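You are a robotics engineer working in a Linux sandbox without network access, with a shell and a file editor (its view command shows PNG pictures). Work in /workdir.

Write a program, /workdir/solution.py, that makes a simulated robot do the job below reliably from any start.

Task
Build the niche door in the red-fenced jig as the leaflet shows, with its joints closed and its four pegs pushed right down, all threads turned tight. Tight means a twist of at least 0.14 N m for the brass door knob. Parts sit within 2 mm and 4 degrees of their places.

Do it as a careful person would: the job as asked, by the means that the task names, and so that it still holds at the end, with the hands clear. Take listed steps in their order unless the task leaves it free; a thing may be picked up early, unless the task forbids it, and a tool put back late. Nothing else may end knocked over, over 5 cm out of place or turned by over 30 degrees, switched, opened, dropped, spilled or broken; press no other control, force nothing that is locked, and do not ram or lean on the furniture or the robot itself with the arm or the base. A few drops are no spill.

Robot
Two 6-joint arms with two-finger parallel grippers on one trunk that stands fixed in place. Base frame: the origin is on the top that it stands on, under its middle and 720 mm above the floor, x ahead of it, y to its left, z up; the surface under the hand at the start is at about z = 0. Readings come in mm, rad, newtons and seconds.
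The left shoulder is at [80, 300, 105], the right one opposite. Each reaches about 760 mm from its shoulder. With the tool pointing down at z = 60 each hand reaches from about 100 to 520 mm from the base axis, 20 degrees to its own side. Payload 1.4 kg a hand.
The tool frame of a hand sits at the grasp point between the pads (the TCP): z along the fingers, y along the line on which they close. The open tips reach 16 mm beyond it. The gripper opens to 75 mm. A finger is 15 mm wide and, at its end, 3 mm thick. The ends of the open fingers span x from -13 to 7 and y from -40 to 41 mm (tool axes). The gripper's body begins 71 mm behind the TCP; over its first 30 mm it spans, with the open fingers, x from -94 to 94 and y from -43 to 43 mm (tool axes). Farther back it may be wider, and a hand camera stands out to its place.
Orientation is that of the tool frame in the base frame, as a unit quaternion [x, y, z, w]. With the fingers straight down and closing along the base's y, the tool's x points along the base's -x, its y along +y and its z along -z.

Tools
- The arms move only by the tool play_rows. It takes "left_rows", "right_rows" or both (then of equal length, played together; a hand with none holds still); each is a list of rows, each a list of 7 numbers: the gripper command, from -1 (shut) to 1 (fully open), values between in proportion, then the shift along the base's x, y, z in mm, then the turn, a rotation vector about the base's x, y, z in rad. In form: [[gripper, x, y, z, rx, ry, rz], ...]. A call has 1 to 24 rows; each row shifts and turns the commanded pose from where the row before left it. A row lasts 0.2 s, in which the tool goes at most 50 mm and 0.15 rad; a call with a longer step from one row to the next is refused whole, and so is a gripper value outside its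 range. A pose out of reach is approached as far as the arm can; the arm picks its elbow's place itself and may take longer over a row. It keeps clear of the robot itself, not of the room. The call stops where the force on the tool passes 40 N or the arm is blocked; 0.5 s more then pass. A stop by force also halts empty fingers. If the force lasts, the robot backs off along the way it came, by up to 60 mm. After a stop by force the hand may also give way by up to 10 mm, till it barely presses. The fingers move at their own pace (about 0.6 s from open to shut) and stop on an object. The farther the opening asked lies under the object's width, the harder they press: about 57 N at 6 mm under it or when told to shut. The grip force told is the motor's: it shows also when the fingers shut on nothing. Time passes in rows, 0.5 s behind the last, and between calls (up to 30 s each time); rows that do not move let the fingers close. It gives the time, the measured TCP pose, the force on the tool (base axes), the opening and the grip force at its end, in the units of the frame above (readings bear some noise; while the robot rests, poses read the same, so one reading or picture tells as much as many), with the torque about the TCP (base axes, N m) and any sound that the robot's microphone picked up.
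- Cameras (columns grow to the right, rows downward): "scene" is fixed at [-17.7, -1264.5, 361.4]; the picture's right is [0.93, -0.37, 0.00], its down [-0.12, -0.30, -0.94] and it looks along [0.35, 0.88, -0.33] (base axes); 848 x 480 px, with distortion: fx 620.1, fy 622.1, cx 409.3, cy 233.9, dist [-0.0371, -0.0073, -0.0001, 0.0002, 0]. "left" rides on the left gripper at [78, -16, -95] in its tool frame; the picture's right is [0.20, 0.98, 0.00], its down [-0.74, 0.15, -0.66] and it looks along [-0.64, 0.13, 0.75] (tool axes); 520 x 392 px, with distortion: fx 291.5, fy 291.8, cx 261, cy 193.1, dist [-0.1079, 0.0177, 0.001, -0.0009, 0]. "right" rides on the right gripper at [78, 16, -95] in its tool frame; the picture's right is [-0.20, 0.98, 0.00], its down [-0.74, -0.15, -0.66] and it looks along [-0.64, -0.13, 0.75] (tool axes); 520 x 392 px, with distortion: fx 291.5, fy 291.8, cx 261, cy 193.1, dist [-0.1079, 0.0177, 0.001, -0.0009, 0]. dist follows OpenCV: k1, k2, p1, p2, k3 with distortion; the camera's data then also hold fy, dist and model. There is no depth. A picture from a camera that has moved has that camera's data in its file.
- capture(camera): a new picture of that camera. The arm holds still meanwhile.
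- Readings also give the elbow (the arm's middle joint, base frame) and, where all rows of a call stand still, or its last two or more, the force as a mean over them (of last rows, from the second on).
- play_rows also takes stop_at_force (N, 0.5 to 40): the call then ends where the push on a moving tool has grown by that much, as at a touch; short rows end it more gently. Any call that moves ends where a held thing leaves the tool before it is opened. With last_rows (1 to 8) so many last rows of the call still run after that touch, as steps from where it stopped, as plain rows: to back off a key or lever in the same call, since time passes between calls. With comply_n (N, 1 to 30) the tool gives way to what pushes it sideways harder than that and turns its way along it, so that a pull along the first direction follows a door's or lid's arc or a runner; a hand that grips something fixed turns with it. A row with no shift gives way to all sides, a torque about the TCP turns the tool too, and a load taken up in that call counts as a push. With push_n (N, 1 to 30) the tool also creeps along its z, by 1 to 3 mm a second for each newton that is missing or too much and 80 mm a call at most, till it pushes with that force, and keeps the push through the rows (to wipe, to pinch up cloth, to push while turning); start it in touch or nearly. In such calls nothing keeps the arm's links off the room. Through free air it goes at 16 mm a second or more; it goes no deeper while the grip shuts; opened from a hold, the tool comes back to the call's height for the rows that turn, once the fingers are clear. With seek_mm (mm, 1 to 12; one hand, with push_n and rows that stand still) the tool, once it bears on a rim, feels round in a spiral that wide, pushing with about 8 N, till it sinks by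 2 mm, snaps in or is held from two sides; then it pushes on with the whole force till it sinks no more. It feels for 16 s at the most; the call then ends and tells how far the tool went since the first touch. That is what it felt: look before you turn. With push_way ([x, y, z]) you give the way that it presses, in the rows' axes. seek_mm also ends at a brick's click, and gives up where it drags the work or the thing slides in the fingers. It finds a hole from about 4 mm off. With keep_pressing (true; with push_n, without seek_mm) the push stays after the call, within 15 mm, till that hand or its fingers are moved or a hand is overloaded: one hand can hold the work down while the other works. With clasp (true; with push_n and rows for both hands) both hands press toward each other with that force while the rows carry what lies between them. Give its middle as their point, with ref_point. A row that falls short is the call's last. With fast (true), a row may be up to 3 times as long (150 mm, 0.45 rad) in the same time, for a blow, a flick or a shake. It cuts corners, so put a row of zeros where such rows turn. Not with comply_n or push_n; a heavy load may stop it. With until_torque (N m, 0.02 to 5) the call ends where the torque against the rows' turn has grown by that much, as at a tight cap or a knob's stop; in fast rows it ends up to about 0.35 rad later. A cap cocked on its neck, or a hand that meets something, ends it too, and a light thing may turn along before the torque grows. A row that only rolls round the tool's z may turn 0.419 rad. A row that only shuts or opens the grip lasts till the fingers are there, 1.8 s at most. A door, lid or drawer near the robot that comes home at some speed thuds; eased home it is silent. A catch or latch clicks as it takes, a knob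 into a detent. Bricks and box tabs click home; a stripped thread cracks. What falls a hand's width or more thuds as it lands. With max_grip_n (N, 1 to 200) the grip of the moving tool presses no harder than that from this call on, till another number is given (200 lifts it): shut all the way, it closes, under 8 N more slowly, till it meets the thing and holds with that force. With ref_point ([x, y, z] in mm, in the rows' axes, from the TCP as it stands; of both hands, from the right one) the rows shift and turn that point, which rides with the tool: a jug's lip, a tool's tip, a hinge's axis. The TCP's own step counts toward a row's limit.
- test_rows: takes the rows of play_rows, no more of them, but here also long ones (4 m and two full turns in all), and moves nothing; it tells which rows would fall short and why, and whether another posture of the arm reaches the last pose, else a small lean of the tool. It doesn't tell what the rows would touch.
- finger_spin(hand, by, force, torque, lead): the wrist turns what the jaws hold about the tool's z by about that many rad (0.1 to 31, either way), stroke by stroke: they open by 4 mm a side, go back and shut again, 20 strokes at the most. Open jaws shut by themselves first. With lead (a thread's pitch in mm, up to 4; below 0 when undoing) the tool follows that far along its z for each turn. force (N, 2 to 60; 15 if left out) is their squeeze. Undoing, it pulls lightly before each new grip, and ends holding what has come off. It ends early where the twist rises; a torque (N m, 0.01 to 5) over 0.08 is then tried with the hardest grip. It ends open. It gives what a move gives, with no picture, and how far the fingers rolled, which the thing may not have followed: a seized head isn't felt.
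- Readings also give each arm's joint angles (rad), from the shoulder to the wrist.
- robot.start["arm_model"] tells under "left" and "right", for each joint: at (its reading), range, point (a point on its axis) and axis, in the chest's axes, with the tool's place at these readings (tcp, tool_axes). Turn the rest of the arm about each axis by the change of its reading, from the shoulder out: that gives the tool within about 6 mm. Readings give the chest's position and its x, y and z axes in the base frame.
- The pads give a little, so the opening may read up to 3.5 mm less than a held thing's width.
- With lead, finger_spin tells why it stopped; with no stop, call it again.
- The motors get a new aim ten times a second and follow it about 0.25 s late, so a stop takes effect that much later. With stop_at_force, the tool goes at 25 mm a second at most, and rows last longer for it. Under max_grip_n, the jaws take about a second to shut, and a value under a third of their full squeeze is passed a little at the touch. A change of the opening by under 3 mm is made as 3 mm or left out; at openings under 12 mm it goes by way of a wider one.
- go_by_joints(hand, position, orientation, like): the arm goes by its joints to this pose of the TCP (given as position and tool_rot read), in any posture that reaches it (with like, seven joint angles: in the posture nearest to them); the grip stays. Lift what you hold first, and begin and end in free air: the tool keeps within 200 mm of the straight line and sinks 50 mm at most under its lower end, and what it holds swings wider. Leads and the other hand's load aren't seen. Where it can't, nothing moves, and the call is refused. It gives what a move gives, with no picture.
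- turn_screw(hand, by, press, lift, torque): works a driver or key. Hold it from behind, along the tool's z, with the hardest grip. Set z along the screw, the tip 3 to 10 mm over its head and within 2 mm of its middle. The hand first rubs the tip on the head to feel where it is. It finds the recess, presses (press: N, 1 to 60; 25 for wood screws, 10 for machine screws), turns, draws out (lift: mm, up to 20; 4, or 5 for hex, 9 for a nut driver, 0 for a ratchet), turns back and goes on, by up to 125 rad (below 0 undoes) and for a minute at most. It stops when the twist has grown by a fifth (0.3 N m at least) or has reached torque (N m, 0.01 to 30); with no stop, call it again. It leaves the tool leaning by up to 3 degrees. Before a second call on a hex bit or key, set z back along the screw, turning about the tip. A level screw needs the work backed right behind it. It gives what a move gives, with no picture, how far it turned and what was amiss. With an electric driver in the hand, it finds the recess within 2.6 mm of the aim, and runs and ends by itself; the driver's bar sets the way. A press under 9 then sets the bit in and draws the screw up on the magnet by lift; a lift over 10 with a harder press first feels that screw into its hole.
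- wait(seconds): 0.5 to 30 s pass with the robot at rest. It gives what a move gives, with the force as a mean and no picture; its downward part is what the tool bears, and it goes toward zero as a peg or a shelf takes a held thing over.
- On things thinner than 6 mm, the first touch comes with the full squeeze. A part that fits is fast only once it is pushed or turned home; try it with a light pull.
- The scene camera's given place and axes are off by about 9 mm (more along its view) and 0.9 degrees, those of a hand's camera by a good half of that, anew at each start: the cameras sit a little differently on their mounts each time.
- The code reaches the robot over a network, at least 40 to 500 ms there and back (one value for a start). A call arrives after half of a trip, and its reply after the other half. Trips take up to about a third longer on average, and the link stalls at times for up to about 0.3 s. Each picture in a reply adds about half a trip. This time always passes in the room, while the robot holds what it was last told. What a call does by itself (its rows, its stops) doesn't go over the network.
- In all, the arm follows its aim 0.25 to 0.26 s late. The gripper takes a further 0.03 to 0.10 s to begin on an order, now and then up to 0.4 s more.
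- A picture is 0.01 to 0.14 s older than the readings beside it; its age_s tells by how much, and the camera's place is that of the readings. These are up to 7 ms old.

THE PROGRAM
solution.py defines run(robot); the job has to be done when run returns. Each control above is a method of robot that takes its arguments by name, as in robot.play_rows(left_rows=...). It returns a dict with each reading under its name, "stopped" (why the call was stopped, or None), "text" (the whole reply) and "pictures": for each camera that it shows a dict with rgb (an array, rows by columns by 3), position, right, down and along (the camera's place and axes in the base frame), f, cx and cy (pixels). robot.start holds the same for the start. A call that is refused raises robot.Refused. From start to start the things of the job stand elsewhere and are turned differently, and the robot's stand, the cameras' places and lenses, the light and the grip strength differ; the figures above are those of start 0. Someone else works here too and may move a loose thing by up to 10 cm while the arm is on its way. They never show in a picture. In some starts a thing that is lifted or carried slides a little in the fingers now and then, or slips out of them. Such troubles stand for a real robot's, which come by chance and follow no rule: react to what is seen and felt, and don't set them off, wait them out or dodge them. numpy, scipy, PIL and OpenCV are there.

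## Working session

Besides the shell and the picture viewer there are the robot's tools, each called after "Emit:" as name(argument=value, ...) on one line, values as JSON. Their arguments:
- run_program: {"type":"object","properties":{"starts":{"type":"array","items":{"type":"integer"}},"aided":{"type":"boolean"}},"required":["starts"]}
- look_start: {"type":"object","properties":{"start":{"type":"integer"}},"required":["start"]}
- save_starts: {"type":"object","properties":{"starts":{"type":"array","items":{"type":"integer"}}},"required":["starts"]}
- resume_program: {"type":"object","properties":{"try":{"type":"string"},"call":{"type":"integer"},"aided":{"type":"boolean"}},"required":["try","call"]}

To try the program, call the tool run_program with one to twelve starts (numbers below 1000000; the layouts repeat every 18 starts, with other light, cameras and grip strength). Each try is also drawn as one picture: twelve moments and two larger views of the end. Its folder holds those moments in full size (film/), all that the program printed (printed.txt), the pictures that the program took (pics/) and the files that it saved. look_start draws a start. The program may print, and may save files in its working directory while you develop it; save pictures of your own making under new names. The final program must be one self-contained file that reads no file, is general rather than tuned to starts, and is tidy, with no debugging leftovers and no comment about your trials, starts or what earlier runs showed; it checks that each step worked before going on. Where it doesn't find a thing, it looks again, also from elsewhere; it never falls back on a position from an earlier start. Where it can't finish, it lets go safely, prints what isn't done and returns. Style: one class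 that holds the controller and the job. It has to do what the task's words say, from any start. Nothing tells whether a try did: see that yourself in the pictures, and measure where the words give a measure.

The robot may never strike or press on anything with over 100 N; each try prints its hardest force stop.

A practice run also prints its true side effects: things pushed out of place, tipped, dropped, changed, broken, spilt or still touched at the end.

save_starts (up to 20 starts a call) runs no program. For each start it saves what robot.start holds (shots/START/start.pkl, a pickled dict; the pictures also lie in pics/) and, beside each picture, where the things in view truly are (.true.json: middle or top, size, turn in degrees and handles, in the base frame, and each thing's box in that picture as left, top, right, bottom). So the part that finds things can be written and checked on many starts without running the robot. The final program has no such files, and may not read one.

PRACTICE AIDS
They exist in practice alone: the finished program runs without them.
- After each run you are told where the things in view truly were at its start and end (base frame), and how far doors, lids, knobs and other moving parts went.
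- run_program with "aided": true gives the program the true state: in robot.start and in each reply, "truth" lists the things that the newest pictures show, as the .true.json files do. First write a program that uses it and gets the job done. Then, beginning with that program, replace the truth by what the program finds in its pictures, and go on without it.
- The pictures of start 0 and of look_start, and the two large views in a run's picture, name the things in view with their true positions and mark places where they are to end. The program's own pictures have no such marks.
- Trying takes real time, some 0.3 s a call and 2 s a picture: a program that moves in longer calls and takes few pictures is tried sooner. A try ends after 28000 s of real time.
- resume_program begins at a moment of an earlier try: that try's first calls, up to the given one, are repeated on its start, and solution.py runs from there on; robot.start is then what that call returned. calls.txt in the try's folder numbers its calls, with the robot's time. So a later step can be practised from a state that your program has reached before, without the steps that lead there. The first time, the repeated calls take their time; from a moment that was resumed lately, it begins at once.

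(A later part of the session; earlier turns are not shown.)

```bash
cd /workdir/dev; cat p1_geometry.py p2_shapes.py
```

```text
"""Builds the niche door in its jig, guided by the two hand cameras.

Lengths are in mm and poses are 4x4 matrices in the base frame. One Kalman filter holds the arms' errors,
the cameras' mounts and the pose of every part; each picture refines it by fitting the edges of solid models.
"""
from functools import cache
from itertools import islice
from types import SimpleNamespace as Record

import cv2
import numpy as np
from scipy.optimize import least_squares, linprog
from scipy.spatial import ConvexHull
from scipy.spatial.transform import Rotation

HANDS = ("left", "right")
UP = np.array([0.0, 0.0, 1.0])


# ---------------------------------------------------------------- poses

def unit(v):
    return v / (np.linalg.norm(v, axis=-1, keepdims=True) + 1e-12)


def size(v):
    return np.linalg.norm(v, axis=-1)


def pose(position=(0, 0, 0), turn=(0, 0, 0)):
    """Poses from positions and rotation vectors."""
    position, turn = np.broadcast_arrays(np.asarray(position, float), np.asarray(turn, float))
    out = np.zeros(position.shape[:-1] + (4, 4))
    out[..., :3, :3] = Rotation.from_rotvec(turn.reshape(-1, 3).copy()).as_matrix().reshape(out[..., :3, :3].shape)
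    out[..., :3, 3] = position
    out[..., 3, 3] = 1
    return out


def frame(position, axes):
    return pose(position, Rotation.from_matrix(np.transpose(axes)).as_rotvec())


def flat(x=0.0, y=0.0, z=0.0, yaw=0.0):
    """Level poses; yaw in degrees."""
    x, y, z, yaw = np.broadcast_arrays(x, y, z, yaw)
    return pose(np.stack([x, y, z], -1), np.radians(yaw)[..., None] * UP)


def about(axis, degrees):
    return pose(turn=np.radians(np.asarray(degrees, float))[..., None] * np.eye(3)[axis])


def pointing(x, y, z, yaw=0.0, pitch=0.0, roll=0.0):
    """Tool poses: fingers down, the camera facing along yaw, the tips swung forward by pitch."""
    return flat(x, y, z, yaw) @ about(0, roll) @ about(1, 180.0 - np.asarray(pitch))


def inv(T):
    return np.linalg.inv(T)


def carry(T, points):
    return np.asarray(points, float) @ np.swapaxes(T[..., :3, :3], -1, -2) + T[..., None, :3, 3]


def spot(T, point):
    return T[..., :3, :3] @ np.asarray(point, float) + T[..., :3, 3]


def moved(T, step):
    """T shifted by step[:3] and turned about its own origin by step[3:], in base axes."""
    step = np.asarray(step, float)
    out = pose(turn=step[..., 3:] if step.shape[-1] == 6 else np.zeros_like(step)) @ T
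    out[..., :3, 3] = T[..., :3, 3] + step[..., :3]
    return out


def between(A, B):
    """The step that moves A to B."""
    turn = B[..., :3, :3] @ np.swapaxes(A[..., :3, :3], -1, -2)
    turn = Rotation.from_matrix(turn.reshape(-1, 3, 3)).as_rotvec().reshape(turn.shape[:-1])
    return np.concatenate([B[..., :3, 3] - A[..., :3, 3], turn], -1)


def rigid_link(lever):
    """How a small step of a body moves a frame that is fixed to it at the end of a lever."""
    link = np.eye(6)
    link[:3, 3:] = np.cross(lever, np.eye(3))
    return link


def heading(T):
    return np.degrees(np.arctan2(T[..., 1, 0], T[..., 0, 0]))


def wrap(degrees):
    return (degrees + 180) % 360 - 180


def spread(shift, turn):
    """Six standard deviations from mm and degrees."""
    return np.r_[np.broadcast_to(shift, 3), np.radians(np.broadcast_to(turn, 3))]


def combinations(*values):
    return [v.ravel() for v in np.meshgrid(*values, indexing="ij")]


def among(record, records):
    return any(record is other for other in records)


# ---------------------------------------------------------------- arms

JOINTS = [0, 1, 3, 4, 5, 6]
# An arm's errors: joint offsets, joint flex per N m, base shift and tilt, and the slack of the present posture.
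ERROR_MEAN = np.r_[np.zeros(6), 0, 1e-3, 7e-4, 0.0115, 0.005, 0, np.zeros(12)]
SLACK = spread(0.5, 0.14)
STIFFNESS = np.array([80e3, 80e3, 80e3, 11e3, 11e3, 10e3])
ERROR_SPREAD = np.r_[np.radians([0.7, 0.9, 0.9, 2.2, 1.2, 2.2]), 0, 3e-4, 5e-4, 2e-3, 2e-3, 0,
                     spread((9, 4, 3), 0.7), SLACK]


def arm_geometry(model, chest):
    points = carry(chest, np.array(model["point"])[JOINTS])
    axes = unit(np.array(model["axis"])[JOINTS]) @ chest[:3, :3].T
    tool = chest @ frame(model["tcp"], model["tool_axes"])
    wrist = points[5] + axes[5] * ((points[4] - points[5]) @ axes[5])
    arm = Record(at=np.array(model["at"])[JOINTS], limits=np.array(model["range"])[JOINTS], points=points, axes=axes,
                 tool=tool, wrist=spot(inv(tool), wrist), shoulder=size((points[1] - points[0])[:2]),
                 links=size(np.diff([*points[1:4], wrist], axis=0)), base=points[0] * [1, 1, 0],
                 masses=[(1, points[1:3].mean(0), 1.4), (2, points[2:4].mean(0), 1.0), (3, points[3:5].mean(0), 0.45),
                         (4, points[5], 0.4), (5, spot(tool, (-44, 0, -90)), 0.7)])
    arm.zero = link_angles(arm, tool)
    arm.signs = np.sign(link_angles(arm, forward(arm, arm.at + 0.05)[-1]) - arm.zero)
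    arm.limits[2, 0] = arm.at[2] - arm.zero[2] + 0.3
    return arm


def forward(arm, q):
    """How each of the six links has moved at joint angles q, followed by the tool's pose."""
    chain, T = [], np.eye(4)
    for i in range(6):
        turn = pose(turn=(q[..., i, None] - arm.at[i]) * arm.axes[i])
        turn[..., :3, 3] = arm.points[i] - turn[..., :3, :3] @ arm.points[i]
        T = T @ turn
        chain.append(T)
    return chain + [T @ arm.tool]


def link_angles(arm, T):
    """Closed-form posture for tool poses, elbow up; the elbow is straight where they are out of reach."""
    wrist = spot(T, arm.wrist) - arm.base - arm.points[1, 2] * UP
    out = unit(wrist * [1, 1, 0])
    side, z = np.cross(UP, out), T[..., :3, 2]
    lean = np.arctan2((z * out).sum(-1), -z[..., 2])
    r = size(wrist[..., :2]) - arm.shoulder - arm.links[2] * np.sin(lean)
    h = wrist[..., 2] + arm.links[2] * np.cos(lean)
    a, b = arm.links[:2]
    elbow = np.arccos(np.clip((r * r + h * h - a * a - b * b) / (2 * a * b), -1, 1))
    upper = np.arctan2(r, h) - np.arctan2(b * np.sin(elbow), a + b * np.cos(elbow))
    back = unit(np.cross(side, z))
    roll = np.arctan2((T[..., :3, 1] * back).sum(-1), (T[..., :3, 0] * back).sum(-1))
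    return np.stack([np.arctan2(out[..., 1], out[..., 0]), upper, elbow, np.pi - lean - upper - elbow,
                     np.arcsin(np.clip((z * side).sum(-1), -1, 1)), roll], -1)


def inverse(arm, T):
    return arm.at + arm.signs * (link_angles(arm, T) - arm.zero)


def joint_errors(arm, q, error):
    chain, torque = forward(arm, q), np.zeros(np.shape(q))
    for j in range(1, 5):
        for link, centre, mass in arm.masses[j - 1:]:
            lever = (spot(chain[link], centre) - spot(chain[j], arm.points[j])) / 1000
            torque[..., j] += (np.cross(lever, -9.81 * mass * UP) * (chain[j][..., :3, :3] @ arm.axes[j])).sum(-1)
    return error[..., :6] + error[..., 6:12] * torque


def base_error(arm, error):
    return pose(arm.points[0] + error[..., 12:15], error[..., 15:18]) @ pose(-arm.points[0])


def true_tool(arm, error):
    """Where the tool really is at the arm's present readings."""
    bent = forward(arm, arm.q + joint_errors(arm, arm.q, error))[-1]
    T = moved(arm.read, between(forward(arm, arm.q)[-1], bent))
    return moved(base_error(arm, error) @ T, error[..., 18:])


def posture(arm, T):
    """The joint readings at which the tool really is at T."""
    q = inverse(arm, inv(base_error(arm, arm.error)) @ moved(T, -arm.error[18:]))
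    return q - joint_errors(arm, q, arm.error)


def within_limits(arm, q, T):
    """The posture q for a tool pose T, or else the nearest that the joints allow: the tool tilts rather than shifts."""
    low, high = arm.limits.T + [[0.03], [-0.03]]
    if ((low < q) & (q < high)).all():
        return q
    wanted = inv(base_error(arm, arm.error)) @ moved(T, -arm.error[18:])
    return least_squares(lambda q: between(forward(arm, q + joint_errors(arm, q, arm.error))[-1], wanted) / spread(1, 3),
                         np.clip(q, low + 0.01, high - 0.01), bounds=(low, high), max_nfev=20).x


def strain(arm, q, force):
    """How far the soft joints must be commanded beyond q for the fingertips to press with a force."""
    tips = spot(forward(arm, q[:, None] + 1e-5 * np.eye(7, 6))[-1], (0, 0, 9))
    return (tips[:, :6] - tips[:, 6:]) / 1e-5 @ force / STIFFNESS


def leeway(arm, T):
    """How far, in rad, the joints stay from their limits with the tool at T."""
    q = inverse(arm, inv(base_error(arm, arm.error)) @ T) - arm.error[:6]
    return np.minimum(q - arm.limits[:, 0], arm.limits[:, 1] - q).min(-1)


# ---------------------------------------------------------------- solid models

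TABLE, PLATE, FENCE, PINE, OAK, WALNUT, BRASS, HOLE, STEEL, PAPER, GROOVE, BEAD = range(12)
COLOURS = np.array([(105, 126, 147), (82, 85, 88), (175, 65, 50), (230, 200, 145), (205, 155, 92), (125, 75, 50),
                    (125, 92, 25), (70, 52, 30), (170, 170, 170), (240, 238, 230), (120, 88, 50),
                    (170, 122, 72)], float)
PLATE_TOP, RACK_TOP, RACK_DEPTH = 12.0, 17.7, 11.7


def box(x, y, z):
    return np.stack(combinations(x, y, z), 1).astype(float)


def lathe(profile, x=0.0, y=0.0, sides=16):
    angles = np.arange(sides) * 2 * np.pi / sides
    return np.array([(x + r * np.cos(a), y + r * np.sin(a), z) for r, z in profile for a in angles])


def holes(x, y, z, radius=5.1):
    return [(lathe([(radius, z - 0.5), (radius, z + 0.02)], side * x, y, 12), HOLE) for side in (-1, 1)]


def make_shape(solids, gap=3.0):
    """A model from convex solids (corners, material), with sample points along all of their edges."""
    pieces, samples = [], []
    for corners, material in solids:
        hull = ConvexHull(corners)
        faces = hull.equations
        distinct = [i for i in range(len(faces)) if not (faces[:i, :3] @ faces[i, :3] > 1 - 1e-7).any()]
        centre = (corners.min(0) + corners.max(0)) / 2
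        pieces.append(Record(corners=corners, faces=faces[distinct], material=material, centre=centre,
                             radius=size(corners - centre).max()))
        for i, neighbours in enumerate(hull.neighbors):
            for k, j in enumerate(neighbours):
                a, b = corners[np.delete(hull.simplices[i], k)]
                if j > i and faces[i, :3] @ faces[j, :3] < 1 - 1e-7 and size(b - a) > 0.8:
                    count = max(1, int(size(b - a) / gap))
                    samples += [(a + (b - a) * t, unit(b - a), faces[i, :3], faces[j, :3], [material] * 3)
                                for t in (np.arange(count) + 0.5) / count]
    samples = np.array(samples)
    buried = [(samples[:, 0] @ piece.faces[:, :3].T + piece.faces[:, 3]).max(1) < -0.01 for piece in pieces]
    points, tangents, face_a, face_b, materials = np.swapaxes(samples[~np.any(buried, axis=0)], 0, 1)
    return Record(solids=pieces, points=points, tangents=tangents, face_a=face_a, face_b=face_b,
                  thin=materials[:, 0] == BEAD)


def jig_shape():
    outline = [(126.1, 23.7), (141.9, 23.7), (141.9, -157.4), (131.1, -157.4), (126.1, -142.4)]
    fences = [np.array([(side * x, y, z) for x, y in outline for z in (PLATE_TOP, 18.6)]) for side in (-1, 1)]
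    fences.append(box((-141.9, 141.9), (22.75, 44), (PLATE_TOP, 18.6)))
    plates = [box((-144.5, 144.5), (-286.4, 51.7), (0, PLATE_TOP)), box((82, 118), (87.3, 278.8), (0, RACK_TOP))]
    return make_shape([(c, PLATE) for c in plates] + [(c, FENCE) for c in fences], 4.0)


def stile_shape(studded):
    solids = [(box((-125, 125), (-22.5, 22.5), (0, 19)), PINE)] + holes(103, 6.5, 19)
    if studded:
        solids += [(box(side * np.array([87.7, 119.3]), (22, 22.52), (5.7, 13.3)), GROOVE) for side in (-1, 1)]
        return make_shape(solids + [(lathe([(3, 19), (3, 30)], sides=10), STEEL)])
    return make_shape(solids + [(box((-119.3, 119.3), (22, 22.52), (5.7, 13.3)), GROOVE)])


def rail_shape():
    return make_shape([(box((-75.2, 75.2), (-22.5, 22.5), (0, 19)), PINE),
                       (box((-107, 107), (-16.6, 14.6), (6, 13)), PINE),
                       (box((-75.1, 75.1), (22, 22.52), (5.7, 13.3)), GROOVE)] + holes(91.3, -1, 13, 5.25))


def slat_shape():
    body = np.vstack([box((-79.7, 79.7), (-27.5, 22.1), (0, 14.5)), box((-79.7, 79.7), (-26, 20.6), (16,))])
    tongue = np.vstack([box((-85.5, 85.5), (-21.5, 25.4), (6, 13)), box((-85.5, 85.5), (27.4,), (8, 11))])
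    beads = [(box((-79, 79), (y - 0.55, y + 0.55), (15.5, 16.02)), BEAD) for y in (9.0, 15.15)]
    return make_shape([(body, OAK), (tongue, OAK), (box((-79.6, 79.6), (-27.52, -27), (0, 13.3)), GROOVE)] + beads)


def leaflet_shape():
    """The leaning board, in slices so that it also serves as an obstacle; its foot runs along y."""
    slices = [box((0, 3), (-210, 210), (low, low + 26)) for low in np.arange(10) * 26]
    return make_shape([(corners + corners[:, 2:] * [0.578, 0, 0] + 5.1 * UP, PAPER) for corners in slices], 8.0)


SHAPES = {
    "jig": jig_shape(), "grooved stile": stile_shape(False), "studded stile": stile_shape(True),
    "rail": rail_shape(), "slat": slat_shape(), "leaflet": leaflet_shape(),
    "peg": make_shape([(lathe([(3.7, 0), (5, 1.3), (5, 34.7), (3.7, 36)]), WALNUT)], 2.0),
    "knob": make_shape([(lathe([(10, 0), (10, 1.2), (6, 5)], sides=24), BRASS), (lathe([(6, 4), (6, 10)]), BRASS),
                        (lathe([(6, 9), (15, 17.7), (15, 24), (12, 26.3), (7, 27.6), (2, 28)], sides=24), BRASS)], 2.0),
}

# Cross-sections of a finger: (x, z) of its back and of its front edge, and its thickness.
FINGER_SECTIONS = [((-8.5, 12), (6.5, 16), 2), ((-18, 0), (7, 0), 4.5), ((-29, -15), (7.4, -15), 6.9),
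                   ((-56, -52), (8, -52), 22), ((-61, -68), (7, -68), 23.5)]


def finger_sections(opening):
    return [[np.array([(x, side * (opening / 2 + y), z) for x, z in (back, front) for y in (0, thick)])
             for back, front, thick in FINGER_SECTIONS] for side in (-1, 1)]


def finger_outline(opening):
    """The open fingers' silhouette as the hand camera sees it, dark against the background."""
    lines = [((6.4, 1.68, 15.8), (7.4, 6.61, -15.4), 14, 1), ((7.4, 6.61, -15.4), (8.3, 20.15, -49.9), 20, 1),
             ((-7.75, -0.31, 11.8), (-44.1, 0.56, -36.3), 24, -1), ((6.4, 1.68, 15.8), (2.15, 0, 14.7), 1, -1)]
    rows = []
    for side in (-1, 1):
        for a, b, count, sign in lines:
            a, b = (np.array([a, b]) + [0, opening / 2, 0]) * [1, side, 1]
            rows += [(a + (b - a) * t, unit(b - a), np.full(3, -50.0 * side * sign))
                     for t in (np.arange(count) + 1) / (count + 1)]
    points, tangents, contrast = np.swapaxes(rows, 0, 1)
    return Record(solids=[], points=points, tangents=tangents, contrast=contrast, thin=np.zeros(len(points)))


def hand_points(opening):
    """Points on the fingers and, with a margin, on the gripper's body and its camera, in the tool frame."""
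    sections = [s for finger in finger_sections(opening) for s in finger]
    return np.vstack(sections + [box((-98, -80, -62, -44, 6, 50, 66, 82, 98), np.linspace(-47, 47, 7), (-67,)),
                                 box((-98, 98), (-47, 0, 47), (-115,))])


def nominal_mount(hand):
    side = 1 if hand == "left" else -1
    return frame((77.6, -16.3 * side, -94.3), [(0.2027 * side, 0.9792, 0), (-0.7375, 0.153 * side, -0.6576),
                                               (-0.6435, 0.133 * side, 0.7534)])
```

```bash
cd /workdir/dev; cat p3_vision.py
```

```text
# ---------------------------------------------------------------- edge fitting

def pixels(lens, xy):
    """Pixel positions of normalised image points."""
    x, y = xy[..., 0], xy[..., 1]
    k1, k2, p1, p2 = lens["dist"][:4]
    r = x * x + y * y
    gain = 1 + r * (k1 + r * k2)
    return np.stack([lens["f"] * (x * gain + 2 * p1 * x * y + p2 * (r + 2 * x * x)) + lens["cx"],
                     lens["fy"] * (y * gain + p1 * (r + 2 * y * y) + 2 * p2 * x * y) + lens["cy"]], -1)


def sample(image, uv, outside=0):
    uv = uv.astype(np.float32)
    return cv2.remap(image, uv[..., 0], uv[..., 1], cv2.INTER_LINEAR, borderValue=outside)


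def unmasked(lens, mount, opening):
    """1 where a hand camera looks past its own gripper."""
    mask = np.zeros(lens["rgb"].shape[:2], np.uint8)
    hulls = [box((-61, 8), np.array([-1, 1]) * max(31 + opening / 2, 51), (-100, -62))]
    hulls += [np.vstack(pair) for finger in finger_sections(opening) for pair in zip(finger, finger[1:])]
    for corners in hulls:
        seen = carry(inv(mount), corners)
        xy = seen[:, :2] / seen[:, 2:]
        xy = xy[ConvexHull(xy).vertices]
        xy = np.vstack([np.linspace(a, b, 6) for a, b in zip(xy, np.roll(xy, -1, 0))])
        cv2.fillPoly(mask, [np.round(pixels(lens, np.clip(xy, -1.2, 1.2))).astype(np.int32)], 1)
    return 1 - cv2.dilate(mask, cv2.getStructuringElement(cv2.MORPH_ELLIPSE, (5, 5))).astype(np.float32)


def cast(origin, rays, scene):
    """Distance and expected colour of what each ray hits in a scene of (shape, pose) on the table."""
    distance = np.where(rays[:, 2] < -1e-3, -origin[2] / np.minimum(rays[:, 2], -1e-3), 1e6)
    material, facing_up = np.full(len(rays), TABLE), np.ones(len(rays))
    for shape, T in scene:
        start, local = (origin - T[:3, 3]) @ T[:3, :3], rays @ T[:3, :3]
        for solid in shape.solids:
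            away = solid.centre - start
            along = local @ away
            near = np.flatnonzero((away @ away - along ** 2 < solid.radius ** 2) & (along - solid.radius < distance))
            if not len(near):
                continue
            slope = local[near] @ solid.faces[:, :3].T + 1e-12
            crossing = -(solid.faces[:, :3] @ start + solid.faces[:, 3]) / slope
            entries = np.where(slope < 0, crossing, -1e9)
            entry = entries.max(1)
            hit = (entry < np.where(slope > 0, crossing, 1e9).min(1)) & (entry > 0) & (entry < distance[near])
            distance[near[hit]], material[near[hit]] = entry[hit], solid.material
            facing_up[near[hit]] = solid.faces[entries.argmax(1)[hit], :3] @ T[2, :3]
    return distance, COLOURS[material] * (0.62 + 0.38 * np.clip(facing_up, 0, 1))[:, None]


def image_edges(camera, points, tangents):
    """Depth, normalised image point and image normal of edge points."""
    seen, along = (points - camera[:3, 3]) @ camera[:3, :3], tangents @ camera[:3, :3]
    depth = np.maximum(seen[:, 2:], 1.0)
    xy = seen[:, :2] / depth
    return depth, xy, unit((along[:, :2] - xy * along[:, 2:])[:, ::-1] * [-1, 1])


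def visible_edges(view, camera, shape, T, scene):
    """Indices of a shape's edge points that should show, and the step in colour expected across each."""
    if not shape.solids:
        return np.arange(len(shape.points)), shape.contrast
    origin, points = camera[:3, 3], carry(T, shape.points)
    toward = (origin - points) @ T[:3, :3]
    a, b = (shape.face_a * toward).sum(1), (shape.face_b * toward).sum(1)
    sharp = (a * b < 0) | ((a > 0) & (b > 0) & ((shape.face_a * shape.face_b).sum(1) < 0.55))
    depth, xy, normals = image_edges(camera, points, shape.tangents @ T[:3, :3].T)
    free = sample(view.free, pixels(view.lens, np.clip(xy, -2, 2))[None])[0] > 0.99
    shown = np.flatnonzero(sharp & free & (depth[:, 0] > 30) & (size(xy) < 1.35))
    beside = xy[shown] + np.array([-1.6, -0.15, 0.15, 1.6])[:, None, None] * normals[shown] / view.lens["f"]
    beside = beside.reshape(-1, 2)
    distance, colour = cast(origin, unit(np.c_[beside, np.ones(len(beside))]) @ camera[:3, :3].T, scene)
    distance, colour = distance.reshape(4, -1), colour.reshape(4, -1, 3)
    step = colour[2] - colour[1]
    keep = (unit(colour[3] - colour[0]) * unit(step)).sum(1) > 0.9
    keep |= shape.thin[shown] & (depth[shown, 0] < 450)
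    keep &= (np.abs(distance[1:3].min(0) - size(points[shown] - origin)) < 2) & (size(step) > 15)
    # Where both sides show their different hues, their real brightness counts, shadows and all.
    if len(shown):
        seen = sample(view.image, pixels(view.lens, xy[shown] + np.array([-4, 4])[:, None, None] * normals[shown] / view.lens["f"]))
        hues = unit(colour[1:3])
        lit = ((unit(seen) * hues).sum(2).min(0) > 0.988) & (hues.prod(0).sum(1) < 0.975)
        step[lit] = (seen[1] - seen[0])[lit]
    # An outline that is darker than its background is told from its shadow by hue more than by brightness.
    inward = np.where(distance[1] > distance[2], 1.0, -1.0)[:, None]
    background = unit(np.where(inward > 0, colour[1], colour[2]))
    step -= 0.6 * inward * background * np.minimum((inward * step * background).sum(1, keepdims=True), 0)
    return shown[keep], step[keep]


def match_edges(view, xy, normals, contrast, reach):
    """Searches each normal for the expected step in colour; gives the points found and their weights."""
    steps = np.arange(-np.ceil(reach.max()) - 3, np.ceil(reach.max()) + 3.1, 0.5)
    uv = pixels(view.lens, xy[:, None] + steps[:, None] * normals[:, None] / view.lens["f"])
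    profile = np.einsum("nsc,nc->ns", sample(view.image, uv), unit(contrast))
    slope = (profile[:, 4:] + profile[:, 3:-1] - profile[:, 1:-3] - profile[:, :-4]) / 2
    free = sample(view.free, uv) > 0.99
    steps, share = steps[2:-2], slope / size(contrast)[:, None]
    peak = free[:, 4:] & free[:, :-4] & (slope > 4) & (share > 0.12)
    peak[:, 1:-1] &= (slope[:, 1:-1] >= slope[:, 2:]) & (slope[:, 1:-1] > slope[:, :-2])
    peak[:, [0, -1]] = False
    score = peak * np.minimum(share, 0.7) * np.exp(-0.5 * (1.5 * steps / reach[:, None]) ** 2)
    rows, best = np.arange(len(xy)), np.clip(score.argmax(1), 1, len(steps) - 2)
    a, b, c = (slope[rows, best + k] for k in (-1, 0, 1))
    found = score[rows, best] > 1e-3
    offset = found * (steps[best] + 0.25 * (a - c) / np.minimum(a - 2 * b + c, -1e-6))
    return xy + normals * offset[:, None] / view.lens["f"], found * np.clip(b / 40, 0, 1)


def linearise(view, poses, owner, points, tangents):
    """Image points and normals of edge points, and how they move, in pixels, with the camera and the bodies."""
    camera, turns = poses[0], poses[owner, :3, :3]
    levers = np.einsum("nij,nj->ni", turns, points)
    points = levers + poses[owner, :3, 3]
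    depth, xy, normals = image_edges(camera, points, np.einsum("nij,nj->ni", turns, tangents))
    slope = (np.c_[normals, -(normals * xy).sum(1)] * view.lens["f"] / depth) @ camera[:3, :3].T
    jacobian = np.zeros((len(points), len(poses), 6))
    jacobian[:, 0] = -np.c_[slope, np.cross(points - camera[:3, 3], slope)]
    jacobian[np.arange(len(points)), owner] = np.c_[slope, np.cross(levers, slope)]
    return xy, normals, jacobian.reshape(len(points), -1)


def fit_edges(view, poses, shapes, scenery, prior, start):
    """Fits the camera (poses[0]) and the shapes (the other poses) to a picture, under a Gaussian prior."""
    step, eye, widest = start, np.eye(len(prior)), np.inf
    for limit in (30, 22, 15, 10, 6, 4, 2.5, 2):
        if limit > 1.6 * widest + 2.5:
            continue
        now = moved(poses, step.reshape(-1, 6))
        scene = list(zip(shapes, now[1:])) + scenery
        shown = [visible_edges(view, now[0], shape, T, scene) for shape, T in zip(shapes, now[1:])]
        shown, contrast = zip(*shown)
        owner = np.concatenate([np.full(len(index), k + 1) for k, index in enumerate(shown)])
        if len(owner) < 8:
            return None
        points, tangents, thin = (np.concatenate([vars(shape)[name][index] for shape, index in zip(shapes, shown)])
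                                  for name in ("points", "tangents", "thin"))
        xy, normals, jacobian = linearise(view, now, owner, points, tangents)
        doubt = 3 * np.sqrt(((jacobian @ prior) * jacobian).sum(1))
        widest, reach = doubt.max(), np.clip(doubt, 2, limit)
        targets, weights = match_edges(view, xy, normals, np.vstack(contrast), reach)
        # Blur widens a thin line.
        targets -= normals * (0.6 * thin * np.sign(np.vstack(contrast).sum(1)) / view.lens["f"])[:, None]
        scale = np.maximum(0.4, reach / 5)
        for _ in range(3):
            xy, normals, jacobian = linearise(view, moved(poses, step.reshape(-1, 6)), owner, points, tangents)
            miss = ((xy - targets) * normals).sum(1) * view.lens["f"]
            trust = weights / (scale ** 2 + miss ** 2) / 4
            information = jacobian.T @ (jacobian * trust[:, None])
            pull = np.linalg.solve(eye + information @ prior, information @ step - jacobian.T @ (trust * miss))
            step = prior @ pull
    miss /= np.maximum(1, 0.6 * size(jacobian[:, :3]))
    good, axis = (weights > 0) & (np.abs(miss) < 1), np.abs(tangents).argmax(1)
    counts, shares = np.bincount(owner, minlength=len(poses))[1:], np.zeros(len(shapes))
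    for k in np.flatnonzero(counts):
        own = owner == k + 1
        crosswise = own & (axis != np.bincount(axis[own]).argmax())
        shares[k] = min(good[own].mean(), good[crosswise].mean() + 0.15 if crosswise.sum() >= 8 else 1)
    return Record(poses=moved(poses, step.reshape(-1, 6)), pull=pull, counts=counts, shares=shares, xy=xy, good=good,
                  support=(2 * good * np.exp(-1.5 * miss ** 2) - 1).sum() - pull @ step / 2, surprise=pull @ step,
                  gain=np.linalg.solve(eye + information @ prior, information))


# ---------------------------------------------------------------- first guesses

MAP_ORIGIN, MAP_CELL, MAP_SIZE = np.array([-150.0, -1100.0]), 2.0, (525, 1100)
CELL, UNSEEN = 4.0, -99.0
GROUND = np.stack(np.meshgrid(np.arange(20, 780, CELL), np.arange(-1020, 1020, CELL), indexing="ij"), -1)
# Things as seen from above, in layers: a colour, the heights at which it shows, and its outline as boxes.
FOOTPRINTS = {
    "jig": [("wood", (19, 29), [(-125, 125, -22.5, 22.5)]),
            ("red", (18,), [(-142, 142, 23, 44), (-146, -122, -157, 23), (122, 146, -157, 23)])],
    "leaflet": [("white", (5,), [(0, 14, -210, 210)])],
    "studded stile": [("wood", (5, 17), [(-125, 125, -22.5, 22.5)])],
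    "rail": [("wood", (7, 14), [(-75, 75, -22.5, 22.5), (-107, 107, -15.5, 15.5)])],
    "slat": [("wood", (5, 14), [(-83, 83, -27, 27)])],
}
BOARDS, ROUND = ("studded stile", "rail", "slat"), ("peg", "knob")
# The ways in which a part can rest on level ground: upright, on its side, on its head.
ATTITUDES = {"peg": np.array([np.eye(4), pose((-18, 0, 5)) @ about(1, 90)]),
             "knob": np.array([np.eye(4), pose((-19, 0, 9.6)) @ about(1, 74), pose(28 * UP) @ about(1, 180)])}


def balanced(rgb):
    """A hand camera's picture without its colour cast, judged by the grey body of the gripper."""
    grey = rgb[-45:-5, 215:305].mean((0, 1)) + 3
    return (rgb * (grey.mean() / grey) ** 0.65).astype(np.float32)


def colour_masks(image):
    logs = np.log(cv2.GaussianBlur(image, (0, 0), 0.8) + 3)
    warm, red, light = logs[..., 0] - logs[..., 2], logs[..., 0] - logs[..., 1], np.exp(logs.mean(-1))
    return {"red": red > 0.45, "wood": (warm > 0.16) & (red < 0.45),
            "white": (np.abs(warm - 0.03) < 0.19) & (light > 140),
            "walnut": (warm > 0.1) & (red > 0.4 * warm) & (red < 0.45) & (light < 105),
            "brass": (warm > 0.6) & (red < 0.27 * warm)}


def project(lens, camera, points):
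    """Pixel positions of points; far outside the picture where the camera cannot see them."""
    seen = (points - camera[:3, 3]) @ camera[:3, :3]
    xy = seen[..., :2] / np.maximum(seen[..., 2:], 1.0)
    return np.where(size(xy)[..., None] < 1.4, pixels(lens, np.clip(xy, -2, 2)), UNSEEN)


def sight_lines(lens, camera, uv):
    matrix = np.array([[lens["f"], 0, lens["cx"]], [0, lens["fy"], lens["cy"]], [0, 0, 1]])
    xy = cv2.undistortPoints(np.array(uv, float)[:, None], matrix, np.array(lens["dist"], float))[:, 0]
    return unit(np.c_[xy, np.ones(len(xy))]) @ camera[:3, :3].T


@cache
def template(kind, layer, yaw):
    """Weights that reward a layer's colour inside its outline and any other colour just around it."""
    boxes = FOOTPRINTS[kind][layer][2]
    half = int(size(np.abs(boxes).max(0)[[1, 2]]) / CELL) + 5
    cells = np.stack(np.meshgrid(*[np.arange(-half, half + 1) * CELL] * 2, indexing="ij"), -1)
    x, y = np.moveaxis(cells @ flat(yaw=yaw)[:2, :2], -1, 0)
    away = np.min([np.max([x0 - x, x - x1, y0 - y, y - y1], axis=0) for x0, x1, y0, y1 in boxes], axis=0)
    inside, around = away < -1, (away > 1) & (away < 13) & ((kind != "leaflet") | (x < 0) | (np.abs(y) > 210))
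    return (inside / inside.sum() - around / around.sum()).astype(np.float32)


def height_at(heights, points):
    cells = np.clip(((points[..., :2] - MAP_ORIGIN) / MAP_CELL + 0.5).astype(int), 0, np.array(MAP_SIZE) - 1)
    return heights[cells[..., 0], cells[..., 1]]


def resting_poses(kind, T, heights):
    """A board at T: level on the table or the plate, and also propped on whatever else lies under it."""
    corners = SHAPES[kind].solids[0].corners
    under = np.stack(combinations(*np.linspace(corners.min(0) + 4, corners.max(0) - 4, 25).T[:2]), 1)
    levels = height_at(heights, carry(T, np.insert(under, 2, 0, 1)))
    slope_x, slope_y, level = linprog([0, 0, 1], -np.insert(under, 2, 1, 1), -levels, bounds=(None, None)).x
    poses = [moved(T, PLATE_TOP * (np.median(levels) >= PLATE_TOP) * UP)]
    return poses + [T @ pose(level * UP, np.arctan([slope_y, -slope_x, 0]))] * int(abs(level - poses[0][2, 3]) > 1)


def footprint_guesses(view, kind, heights):
    """Poses at which a thing's footprint matches the unexplained colours of a view."""
    plans, ground = [], np.minimum(height_at(heights, GROUND), PLATE_TOP * (kind in BOARDS))
    for colour, levels, _ in FOOTPRINTS[kind]:
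        signs = np.where(view.masks[colour], 1, -1).astype(np.float32) * view.unexplained
        plans.append(np.min([sample(signs, project(view.lens, view.camera, np.dstack([GROUND, ground + z])))
                             for z in levels], axis=0) * (size(GROUND - view.camera[:2, 3]) < 720))
    marked = np.argwhere(plans[-1] > 0.5)
    if len(marked) < 100:
        return
    crop = tuple(slice(max(low - 40, 0), high + 40) for low, high in zip(marked.min(0), marked.max(0)))
    yaws = range(0, 180 if kind in BOARDS else 360, 4)
    scores = np.mean([[cv2.filter2D(plan[crop], -1, template(kind, layer, yaw), borderType=cv2.BORDER_CONSTANT)
                       for yaw in yaws] for layer, plan in enumerate(plans)], axis=0)
    best = scores.max(0)
    for _ in range(4 if kind in BOARDS else 1):
        i, j = np.unravel_index(best.argmax(), best.shape)
        if best[i, j] > (0.35 if kind == "jig" else 0.9):
            T = flat(*GROUND[crop][i, j], 0, yaws[scores[:, i, j].argmax()])
            poses = [P @ flat(yaw=yaw) for P in resting_poses(kind, T, heights) for yaw in (0, 180)] if kind in BOARDS else [T]
            yield Record(kind=kind, view=view, score=best[i, j], centre=spot(poses[-1], 10 * UP), poses=poses)
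            best[(np.abs((GROUND[crop] - T[:2, 3]) @ T[:2, :2]) < (130, 35)).all(-1)] = 0


def blob_guesses(view, kind, heights):
    """Poses at which a peg or the knob, standing or lying, would explain a blob of its colour."""
    mask = view.masks["walnut" if kind == "peg" else "wood"] & (view.unexplained > 0.5)
    _, labels, stats, centres = cv2.connectedComponentsWithStats(mask.astype(np.uint8))
    origin = view.camera[:3, 3]
    for label in np.flatnonzero(stats[1:, 4] > 20) + 1:
        blob = labels == label
        along = cv2.PCACompute(np.argwhere(blob)[:, ::-1].astype(float), None)[1][0]
        rays = sight_lines(view.lens, view.camera, centres[label] + np.outer([0, 1], along))
        ray, (dx, dy, _) = rays[0], np.diff(rays / rays[:, 2:], axis=0)[0]
        area = stats[label, 4] * ((origin[2] - 15) / ray[2] / view.lens["f"]) ** 2 * (ray @ view.camera[:3, 2]) ** 3
        fitting = 70 < area < 600 if kind == "peg" else 350 < area < 1300 and view.masks["brass"][blob].mean() > 0.25
        if ray[2] > -0.3 or not fitting:
            continue
        wide, narrow = (cv2.dilate(blob.astype(np.uint8), np.ones((width, width))) for width in (9, 5))
        alone = (view.unexplained * ~view.masks["wood"])[wide > narrow].mean()
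        lying = flat(yaw=np.degrees(np.arctan2(dy, dx))) @ about(1, 90)
        poses = []
        for level in (0, PLATE_TOP, 16, RACK_TOP, 19, 28, 31):
            for turn, height in [(np.eye(4), 18), (lying, 5)][:1 + (kind == "peg")]:
                sunk = RACK_DEPTH * (level == RACK_TOP and height == 18)
                centre = origin + ray * (level + height - sunk / 2 - origin[2]) / ray[2]
                if abs(height_at(heights, centre) - level) < 0.5 and (np.abs(centre[:2] - (400, 0)) < (380, 980)).all():
                    poses.append(pose(centre - sunk / 2 * UP) @ turn @ pose(-18 * UP))
        if poses and alone > 0.3:
            yield Record(kind=kind, view=view, score=alone - ray[2], centre=spot(poses[0], 18 * UP), poses=poses)


def fallen_guess(views, part, heights, random):
    """Poses around where a part was lost at which it would cover the most of its colour, also on top of other things."""
    kind, count = part.kind, 40000 if part.kind == "peg" else 8000
    x, y = (part.last[:2, 3] + 45 * random.normal(size=(count, 2))).T
    yaws = random.uniform(0, 360, count) if kind in ROUND else heading(part.last) + 18 * random.normal(size=count)
    attitudes = ATTITUDES.get(kind, np.eye(4)[None])
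    classes = random.integers(len(attitudes), size=count)
    tries = flat(x, y, 0, yaws) @ attitudes[classes]
    points = carry(tries, np.array([0.85, 0.15]) @ random.choice(part.shape.points, (60, 2)))
    levels = np.quantile(height_at(heights, points), 0.7, axis=1, method="nearest")
    tries[:, 2, 3] += levels
    points[..., 2] += levels[:, None]
    scores = -size(tries[:, :2, 3] - part.last[:2, 3]) / 2000
    for view in views:
        own = view.masks[{"peg": "walnut", "knob": "brass"}.get(kind, "wood")]
        signs = np.where(own, view.vacant if kind in ROUND else view.unexplained, -0.3 if kind in ROUND else -1) * view.free
        shown = project(view.lens, view.camera, points).reshape(count // 100, -1, 2)
        scores += sample(signs.astype(np.float32), shown).reshape(count, -1).mean(1) / len(views)
    poses, centre = [], points[scores.argmax()].mean(0)
    for _ in range(20):
        best = scores.argmax()
        T = tries[best]
        poses.append(T if kind in ROUND else resting_poses(kind, flat(x[best], y[best], 0, yaws[best]), heights)[-1])
        scores[(classes == classes[best]) & (np.abs(points - points[best]).max((1, 2)) < 12)] = -np.inf
    return Record(kind=kind, view=None, score=9 * (kind in ROUND), centre=centre, poses=poses)
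```

```bash
cd /workdir/dev; cat p4_class.py
```

```text
# ---------------------------------------------------------------- the job

WIDTHS = {"rail": 45.0, "studded stile": 45.0, "slat": 55.0, "peg": 10.0, "knob": 30.0}
TIP_HEIGHTS = {"rail": 8.7, "studded stile": 4.0, "slat": 3.0, "peg": 22.0, "knob": 9.0}
GRIP_SPANS = {"rail": 70.0, "studded stile": 90.0, "slat": 60.0}
# How much of its way a board is pushed, when the fingers have no more room beside it.
PUSHED = {"rail": 13.0, "studded stile": 15.0, "slat": 20.0}
# Where the fingertips find a hold for dragging a board: in a peg's hole, or else on its top.
DRAG_SPOTS = {"rail": (91.3, -1, 13), "studded stile": (103, 6.5, 19), "slat": (68, -6, 16)}
GRIP_ROOM = 20.0
LIGHT_GRIP, TURNING_GRIP, TIGHT = 8.0, 20.0, 0.45
SHUT = -0.97
REGRIP_COST = 4.5
# Where the cameras look from, about each arm's base: radius, height, pitch, and bearings toward the arm's own side.
RINGS = [(220, 180, 8, (87, 52, 17, -17, -52)), (280, 200, 17, (-65, -35, 0, 35, 70, 100)),
         (170, 140, 0, (100, 70, 35, 0, -35, -70))]
STILE_PLACES = {"grooved stile": flat(yaw=180), "studded stile": flat(0, -195)}
RESTING = spread((1.5, 1.5, 0.1), (0.05, 0.05, 1.0))


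def mouth_of(board, place):
    """How far from its place a board first meets what it slides into."""
    return -200.2 - place[1, 3] if board.kind == "slat" else -32.0


def doubt_of(kind, T, mm):
    """The spread of a resting pose T known to about so many mm; a board may be propped up, a peg sunk in a hole."""
    if kind in ROUND:
        return spread((mm, mm, 2.5 if T[2, 3] > PLATE_TOP + 1 and T[2, 2] > 0.9 else 0.1), (0.05, 0.05, 2 * min(mm, 6)))
    propped = kind in BOARDS and min(abs(T[2, 3]), abs(T[2, 3] - PLATE_TOP)) + 100 * size(T[2, :2]) > 1.5
    tilt = 1.5 if propped else 0.05
    return spread((mm, mm, 2 * tilt), (tilt, tilt, min(mm, 6) / 2))


def tip_depth(pitch):
    """How far the fingertips lie below the TCP."""
    cos, sin = np.cos(np.radians(pitch)), np.sin(np.radians(pitch))
    return np.maximum(15.8 * cos + 6.4 * sin, 11.8 * cos - 8.5 * sin)


def grip_poses(x, yaw, pitch, height):
    """Tool poses with the pads over x and the fingertips at a height."""
    poses = pointing(x, 0, 0, yaw, pitch) @ pose((0, 0, -9))
    poses[:, 2, 3] = height + tip_depth(pitch)
    return poses


class DoorBuilder:
    """Holds the estimate of the scene, the arms' controller and the steps of the job."""

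    def __init__(self, robot):
        self.robot, self.reading = robot, robot.start
        self.random = np.random.default_rng(0)
        self.covariance, self.arms, self.bodies = np.zeros((0, 0)), {}, []
        chest = frame(robot.start["chest position"], robot.start["chest axes"])
        for hand in HANDS:
            arm = self.arms[hand] = arm_geometry(robot.start["arm_model"][hand], chest)
            arm.error, arm.slot = ERROR_MEAN.copy(), self.allot(ERROR_SPREAD)
            arm.grip, arm.read, arm.aim, arm.anchored = 1.0, arm.tool, None, 0
            arm.camera = self.new_body("camera", nominal_mount(hand), spread((5.5, 3, 5), 0.7), hand)
            self.take_reading(hand, robot.start)
        self.jig, self.grooved, self.studded, self.knob, self.leaflet = (
            self.new_body(kind) for kind in ("jig", "grooved stile", "studded stile", "knob", "leaflet"))
        self.rails, self.slats, self.pegs = (
            [self.new_body(kind) for _ in range(count)] for kind, count in (("rail", 2), ("slat", 3), ("peg", 4)))
        self.trial, self.table_span, self.steps = self.new_body("trial"), None, self.leaflet_steps()
        self.troubles = (RuntimeError, robot.Refused)

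    # ---- the estimate

    def allot(self, deviations):
        used = len(self.covariance)
        self.covariance = np.pad(self.covariance, (0, len(deviations)))
        self.covariance[used:, used:] = np.diag(deviations ** 2)
        return np.arange(used, len(self.covariance))

    def new_body(self, kind, T=None, deviations=np.zeros(6), holder=None):
        """A body's T is its pose in its holder's tool frame, else in the base frame; None until it is found."""
        self.bodies.append(Record(kind=kind, shape=SHAPES.get(kind), T=T, holder=holder, slot=self.allot(deviations),
                                  fitted=False, last=None))
        return self.bodies[-1]

    def assume(self, body, T, deviations, holder=None):
        body.T, body.holder = T, holder
        self.covariance[body.slot] = self.covariance[:, body.slot] = 0
        self.loosen(body.slot, deviations)

    def loosen(self, slot, deviations):
        self.covariance[slot, slot] += deviations ** 2

    def loosen_together(self, bodies, deviations):
        """Allows for bodies having shifted and turned as one."""
        centre = np.mean([body.T[:3, 3] for body in bodies], axis=0)
        slots = np.concatenate([body.slot for body in bodies])
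        links = np.vstack([rigid_link(body.T[:3, 3] - centre) for body in bodies]) * deviations
        self.covariance[np.ix_(slots, slots)] += links @ links.T

    def attach(self, body, T, base, deviations):
        """Assumes a body at T that shares the uncertainty of the base that it sits in."""
        link, body.T, body.holder = rigid_link(T[:3, 3] - base.T[:3, 3]), T, None
        self.covariance[body.slot] = link @ self.covariance[base.slot]
        self.covariance[:, body.slot] = self.covariance[:, base.slot] @ link.T
        self.loosen(body.slot, deviations)

    def take_reading(self, hand, reading):
        """Moves an arm's estimate to a reading; what was known of its slack fades with the distance."""
        arm = self.arms[hand]
        read = pose(reading[hand + "_position"], Rotation.from_quat(reading[hand + "_tool_rot"]).as_rotvec())
        step, slack = between(arm.read, read), arm.slot[18:]
        kept = np.exp(-(size(step[:3]) + 200 * size(step[3:])) / 60)
        arm.error[18:] *= kept
        self.covariance[slack] *= kept
        self.covariance[:, slack] *= kept
        self.loosen(arm.slot, np.r_[0.01 * ERROR_SPREAD[:18], SLACK] * np.sqrt(1 - kept ** 2))
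        arm.read, arm.q = read, np.array(reading[hand + "_joint angles"])[JOINTS]
        arm.opening, arm.force = reading[hand + "_grip_width"], np.array(reading[hand + "_ft_force"])
        arm.torque = np.array(reading[hand + "_torque"])

    def tool(self, hand):
        return true_tool(self.arms[hand], self.arms[hand].error)

    def where(self, body):
        return body.T if body.holder is None else self.tool(body.holder) @ body.T

    def known(self):
        return [body for body in self.bodies if body.T is not None and body.shape and body.shape.solids]

    def held(self, hand):
        return next((body for body in self.known() if body.holder == hand), None)

    def sensitivity(self, body):
        """How a body's pose in the base frame depends on the filter's state."""
        rows = np.zeros((6, len(self.covariance)))
        rows[:, body.slot] = np.eye(6)
        if body.holder:
            arm, tool = self.arms[body.holder], self.tool(body.holder)
            nudged = true_tool(arm, arm.error + 1e-5 * np.eye(len(arm.error))) @ body.T
            rows[:, arm.slot] = between(tool @ body.T, nudged).T / 1e-5
            rows[:, body.slot] = np.kron(np.eye(2), tool[:3, :3])
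        return rows

    def fit(self, view, bodies, starts=1, guess=None):
        """The best fit of these bodies to a view, from one or several starts; the first may be guessed to lie elsewhere."""
        members = [self.arms[view.hand].camera] + bodies
        poses = np.array([self.where(body) for body in members])
        rows = np.vstack([self.sensitivity(body) for body in members])
        prior = rows @ self.covariance @ rows.T + np.diag(np.tile(spread(0.1, 0.04), len(members)) ** 2)
        scenery = [(body.shape, self.where(body)) for body in self.known() if not among(body, bodies)]
        best = None
        for attempt in range(starts):
            start = np.linalg.cholesky(prior) @ self.random.normal(size=len(prior)) * (attempt > 0)
            if guess is not None:
                seen = np.eye(6, len(prior), 6)
                seen[:, :6] = -rigid_link(poses[1, :3, 3] - poses[0, :3, 3])
                miss = between(poses[1], guess) - seen @ start
                start += prior @ seen.T @ np.linalg.solve(seen @ prior @ seen.T + np.diag(spread(4, 2) ** 2), miss)
            fit = fit_edges(view, poses, [body.shape for body in bodies], scenery, prior, start)
            if fit:
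                fit.rows, fit.bodies = rows, bodies
                best = fit if best is None or fit.support > best.support else best
                if (best.shares >= 0.75)[best.counts > 0].all():
                    break
        return best

    def accept(self, fit):
        link = self.covariance @ fit.rows.T
        change = link @ fit.pull
        self.covariance -= link @ fit.gain @ link.T
        self.covariance = (self.covariance + self.covariance.T) / 2
        for arm in self.arms.values():
            arm.error += change[arm.slot]
        for body in self.bodies:
            if body.T is not None:
                body.T = moved(body.T, change[body.slot])

    def make_view(self, hand, picture, reading):
        free = unmasked(picture, self.arms[hand].camera.T, reading[hand + "_grip_width"])
        image = balanced(picture["rgb"])
        return Record(hand=hand, lens=picture, reading=reading, image=image, masks=colour_masks(image), free=free)

    def calibrate_mount(self, hand, picture):
        """Finds where the camera sits on the hand from the outline of the open fingers."""
        fingers = self.new_body("fingers", np.eye(4), holder=hand)
        fingers.shape = finger_outline(self.arms[hand].opening)
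        view = self.make_view(hand, picture, self.reading)
        view.free[:] = 1
        fit = self.fit(view, [fingers], starts=12)
        if fit and fit.shares[0] > 0.6:
            self.accept(fit)
            return True
        return False

    def study(self, view, starts=1):
        """Refines the estimate with a view; gives the bodies that it confirms."""
        self.take_reading(view.hand, view.reading)
        camera = self.where(self.arms[view.hand].camera)
        scene = [(body.shape, self.where(body)) for body in self.known()]
        bodies = [body for body, (shape, T) in zip(self.known(), scene)
                  if len(visible_edges(view, camera, shape, T, scene)[0]) >= (8 if body.holder else 12)]
        while bodies:
            fit = self.fit(view, bodies, starts)
            if fit is None:
                break
            if fit.shares.min() >= 0.5:
                self.accept(fit)
                return bodies
            bodies = [body for body, share in zip(bodies, fit.shares) if share >= 0.5 or share > fit.shares.min() + 0.2]
        return []

    def capture(self, hand):
        return self.make_view(hand, self.robot.capture(camera=hand)["pictures"][hand], self.reading)

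    def look(self, hand, part=None, starts=1):
        """Takes a picture and learns from it; tells whether it confirms the part."""
        return among(part, self.study(self.capture(hand), starts))

    # ---- room to move

    def heights(self, without=None, margin=4.0):
        """A map of how high things stand on the table, widened by a margin."""
        heights = np.zeros(MAP_SIZE, np.float32)
        solids = [carry(body.T, solid.corners) for body in self.known() if body is not without and not body.holder
                  for solid in body.shape.solids]
        solids += [lathe([(radius, top)], *arm.base[:2]) for arm in self.arms.values()
                   for radius, top in ((75, 8), (50, 130))]
        for corners in sorted(solids, key=lambda c: c[:, 2].max()):
            cells = np.round((corners[:, :2] - MAP_ORIGIN) / MAP_CELL).astype(np.int32)[:, ::-1]
            cv2.fillConvexPoly(heights, cv2.convexHull(cells.copy()), float(corners[:, 2].max()))
        width = 2 * int(margin / MAP_CELL) + 1
        return cv2.dilate(heights, cv2.getStructuringElement(cv2.MORPH_ELLIPSE, (width, width)))

    def clearance(self, hand, tools, opening, heights, load=None):
        """How far the hand, its wrist and what it carries stay above everything, at these tool poses."""
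        arm, points = self.arms[hand], hand_points(opening)
        if load:
            points = np.vstack([points, carry(load.T, load.shape.points[::5])])
        wrist, z = spot(tools, arm.wrist), tools[..., :3, 2]
        side = np.cross(UP, unit((wrist - arm.base) * [1, 1, 0]))
        motor = [wrist + 115 * unit(np.cross(z, side)) + 30 * (z + k * side) for k in (-1, 1)]
        points = np.concatenate([carry(tools, points), np.stack(motor, -2)], -2)
        return (points[..., 2] - height_at(heights, points)).min(-1)

    # ---- motion

    def note(self, reply):
        self.reading = {**self.reading, **reply}
        for hand in HANDS:
            self.take_reading(hand, self.reading)
        return reply["stopped"] or ("out of reach" if "out of reach" in reply.get("text", "") else None)

    def play(self, hand, steps, **options):
        """Plays steps of the commanded pose."""
        rows = [[self.arms[hand].grip, *map(float, step)] for step in steps]
        for first in range(0, len(rows), 24):
            stopped = self.note(self.robot.play_rows(**{hand + "_rows": rows[first:first + 24]}, **options))
            if stopped or self.dropped(hand):
                self.arms[hand].aim = None
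                raise RuntimeError(f"the {hand} arm was stopped: {stopped or 'it lost its load'}")

    def dropped(self, hand):
        load = self.held(hand)
        return load is not None and self.arms[hand].opening < WIDTHS[load.kind] - 6

    def press(self, hand, *path, force=np.zeros(3), stride=6.0):
        """Follows a path in touch with things, pressing with a force where they hold the tool to the path."""
        arm = self.arms[hand]
        aims = posture(arm, np.array([self.tool(hand), *path]))
        aims[1:] = [within_limits(arm, q, T) for q, T in zip(aims[1:], path)]
        aims[1:] += strain(arm, aims[1:], force)
        aims[0] = aims[0] if arm.aim is None else arm.aim
        reads = forward(arm, aims)[-1]
        steps = between(reads[:-1], reads[1:])
        parts = np.maximum(size(steps[:, :3]) / stride, size(steps[:, 3:]) / 0.12).astype(int) + 1
        arm.aim = aims[-1]
        self.play(hand, np.repeat(steps / parts[:, None], parts, axis=0))

    def glide(self, hand, *path, stride=20.0):
        """Moves through free air."""
        self.press(hand, *path, stride=stride)
        self.arms[hand].aim = None

    def settle(self, hand, target, within=1.0):
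        """Goes to a pose close by and takes out what the soft joints leave over; tells whether it came near."""
        free = self.arms[hand].force
        for attempt, bound in enumerate(within * np.array([1, 1, 1, 1.5, 2.5, 2.5])):
            miss = between(self.tool(hand), target)
            if size(miss[:3]) < bound and size(miss[3:]) < np.radians(0.4 * bound):
                break
            self.glide(hand, moved(target, -0.25 * miss * (attempt > 0)), stride=8.0)
            left = between(self.tool(hand), target)
            if self.arms[hand].force[2] - free[2] > 4.5 and left[2] < -2:
                self.glide(hand, moved(self.tool(hand), -left[:3]))
                return size(left[:3]) < 4
        return size(between(self.tool(hand), target)[:3]) < 4

    def travel(self, hand, target):
        """Goes up as far as needed, across by the joints, and down to the target."""
        arm, load, start = self.arms[hand], self.held(hand), self.tool(hand)
        heights, opening = np.maximum(self.heights(margin=10), 30), 37.5 * (arm.grip + 1)
        opening = arm.opening if load else max(opening, arm.opening)
        for level in np.arange(min(start[2, 3], target[2, 3]), 260, 8):
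            ends = np.array([moved(T, max(level - T[2, 3], 0) * UP) for T in (start, target)])
            first, last = inverse(arm, ends)
            count = int(max(np.abs(last - first) / [0.06, 0.06, 0.09, 0.1, 0.1, 0.1])) + 2
            path = forward(arm, np.linspace(first, last, count))[-1]
            path[:, 2, 3] = np.linspace(*ends[:, 2, 3], count)
            path[[0, -1]] = ends
            dense = np.concatenate([moved(path[:-1], t * between(path[:-1], path[1:])) for t in (0, 0.33, 0.67, 1)])
            if self.clearance(hand, dense, opening, heights, load).min() > 12:
                self.glide(hand, *path, target, stride=28.0 if load else 40.0)
                return
        raise RuntimeError(f"the {hand} arm has no free way")

    def set_opening(self, hand, opening, force=200):
        self.arms[hand].grip = float(np.clip(opening / 37.5 - 1, -1, 1))
        self.play(hand, np.zeros((1, 6)), max_grip_n=force)

    def park(self, hand):
        arm, yaw = self.arms[hand], 80.0 if hand == "left" else -80.0
        target = flat(*arm.base, yaw) @ pointing(210, 0, 130, 0, 5)
        if size(between(self.tool(hand), target)[:3]) > 30:
            self.travel(hand, target)

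    def take_turn(self, hand):
        """Gets the other arm out of this one's way."""
        self.park(HANDS[1 - HANDS.index(hand)])
```

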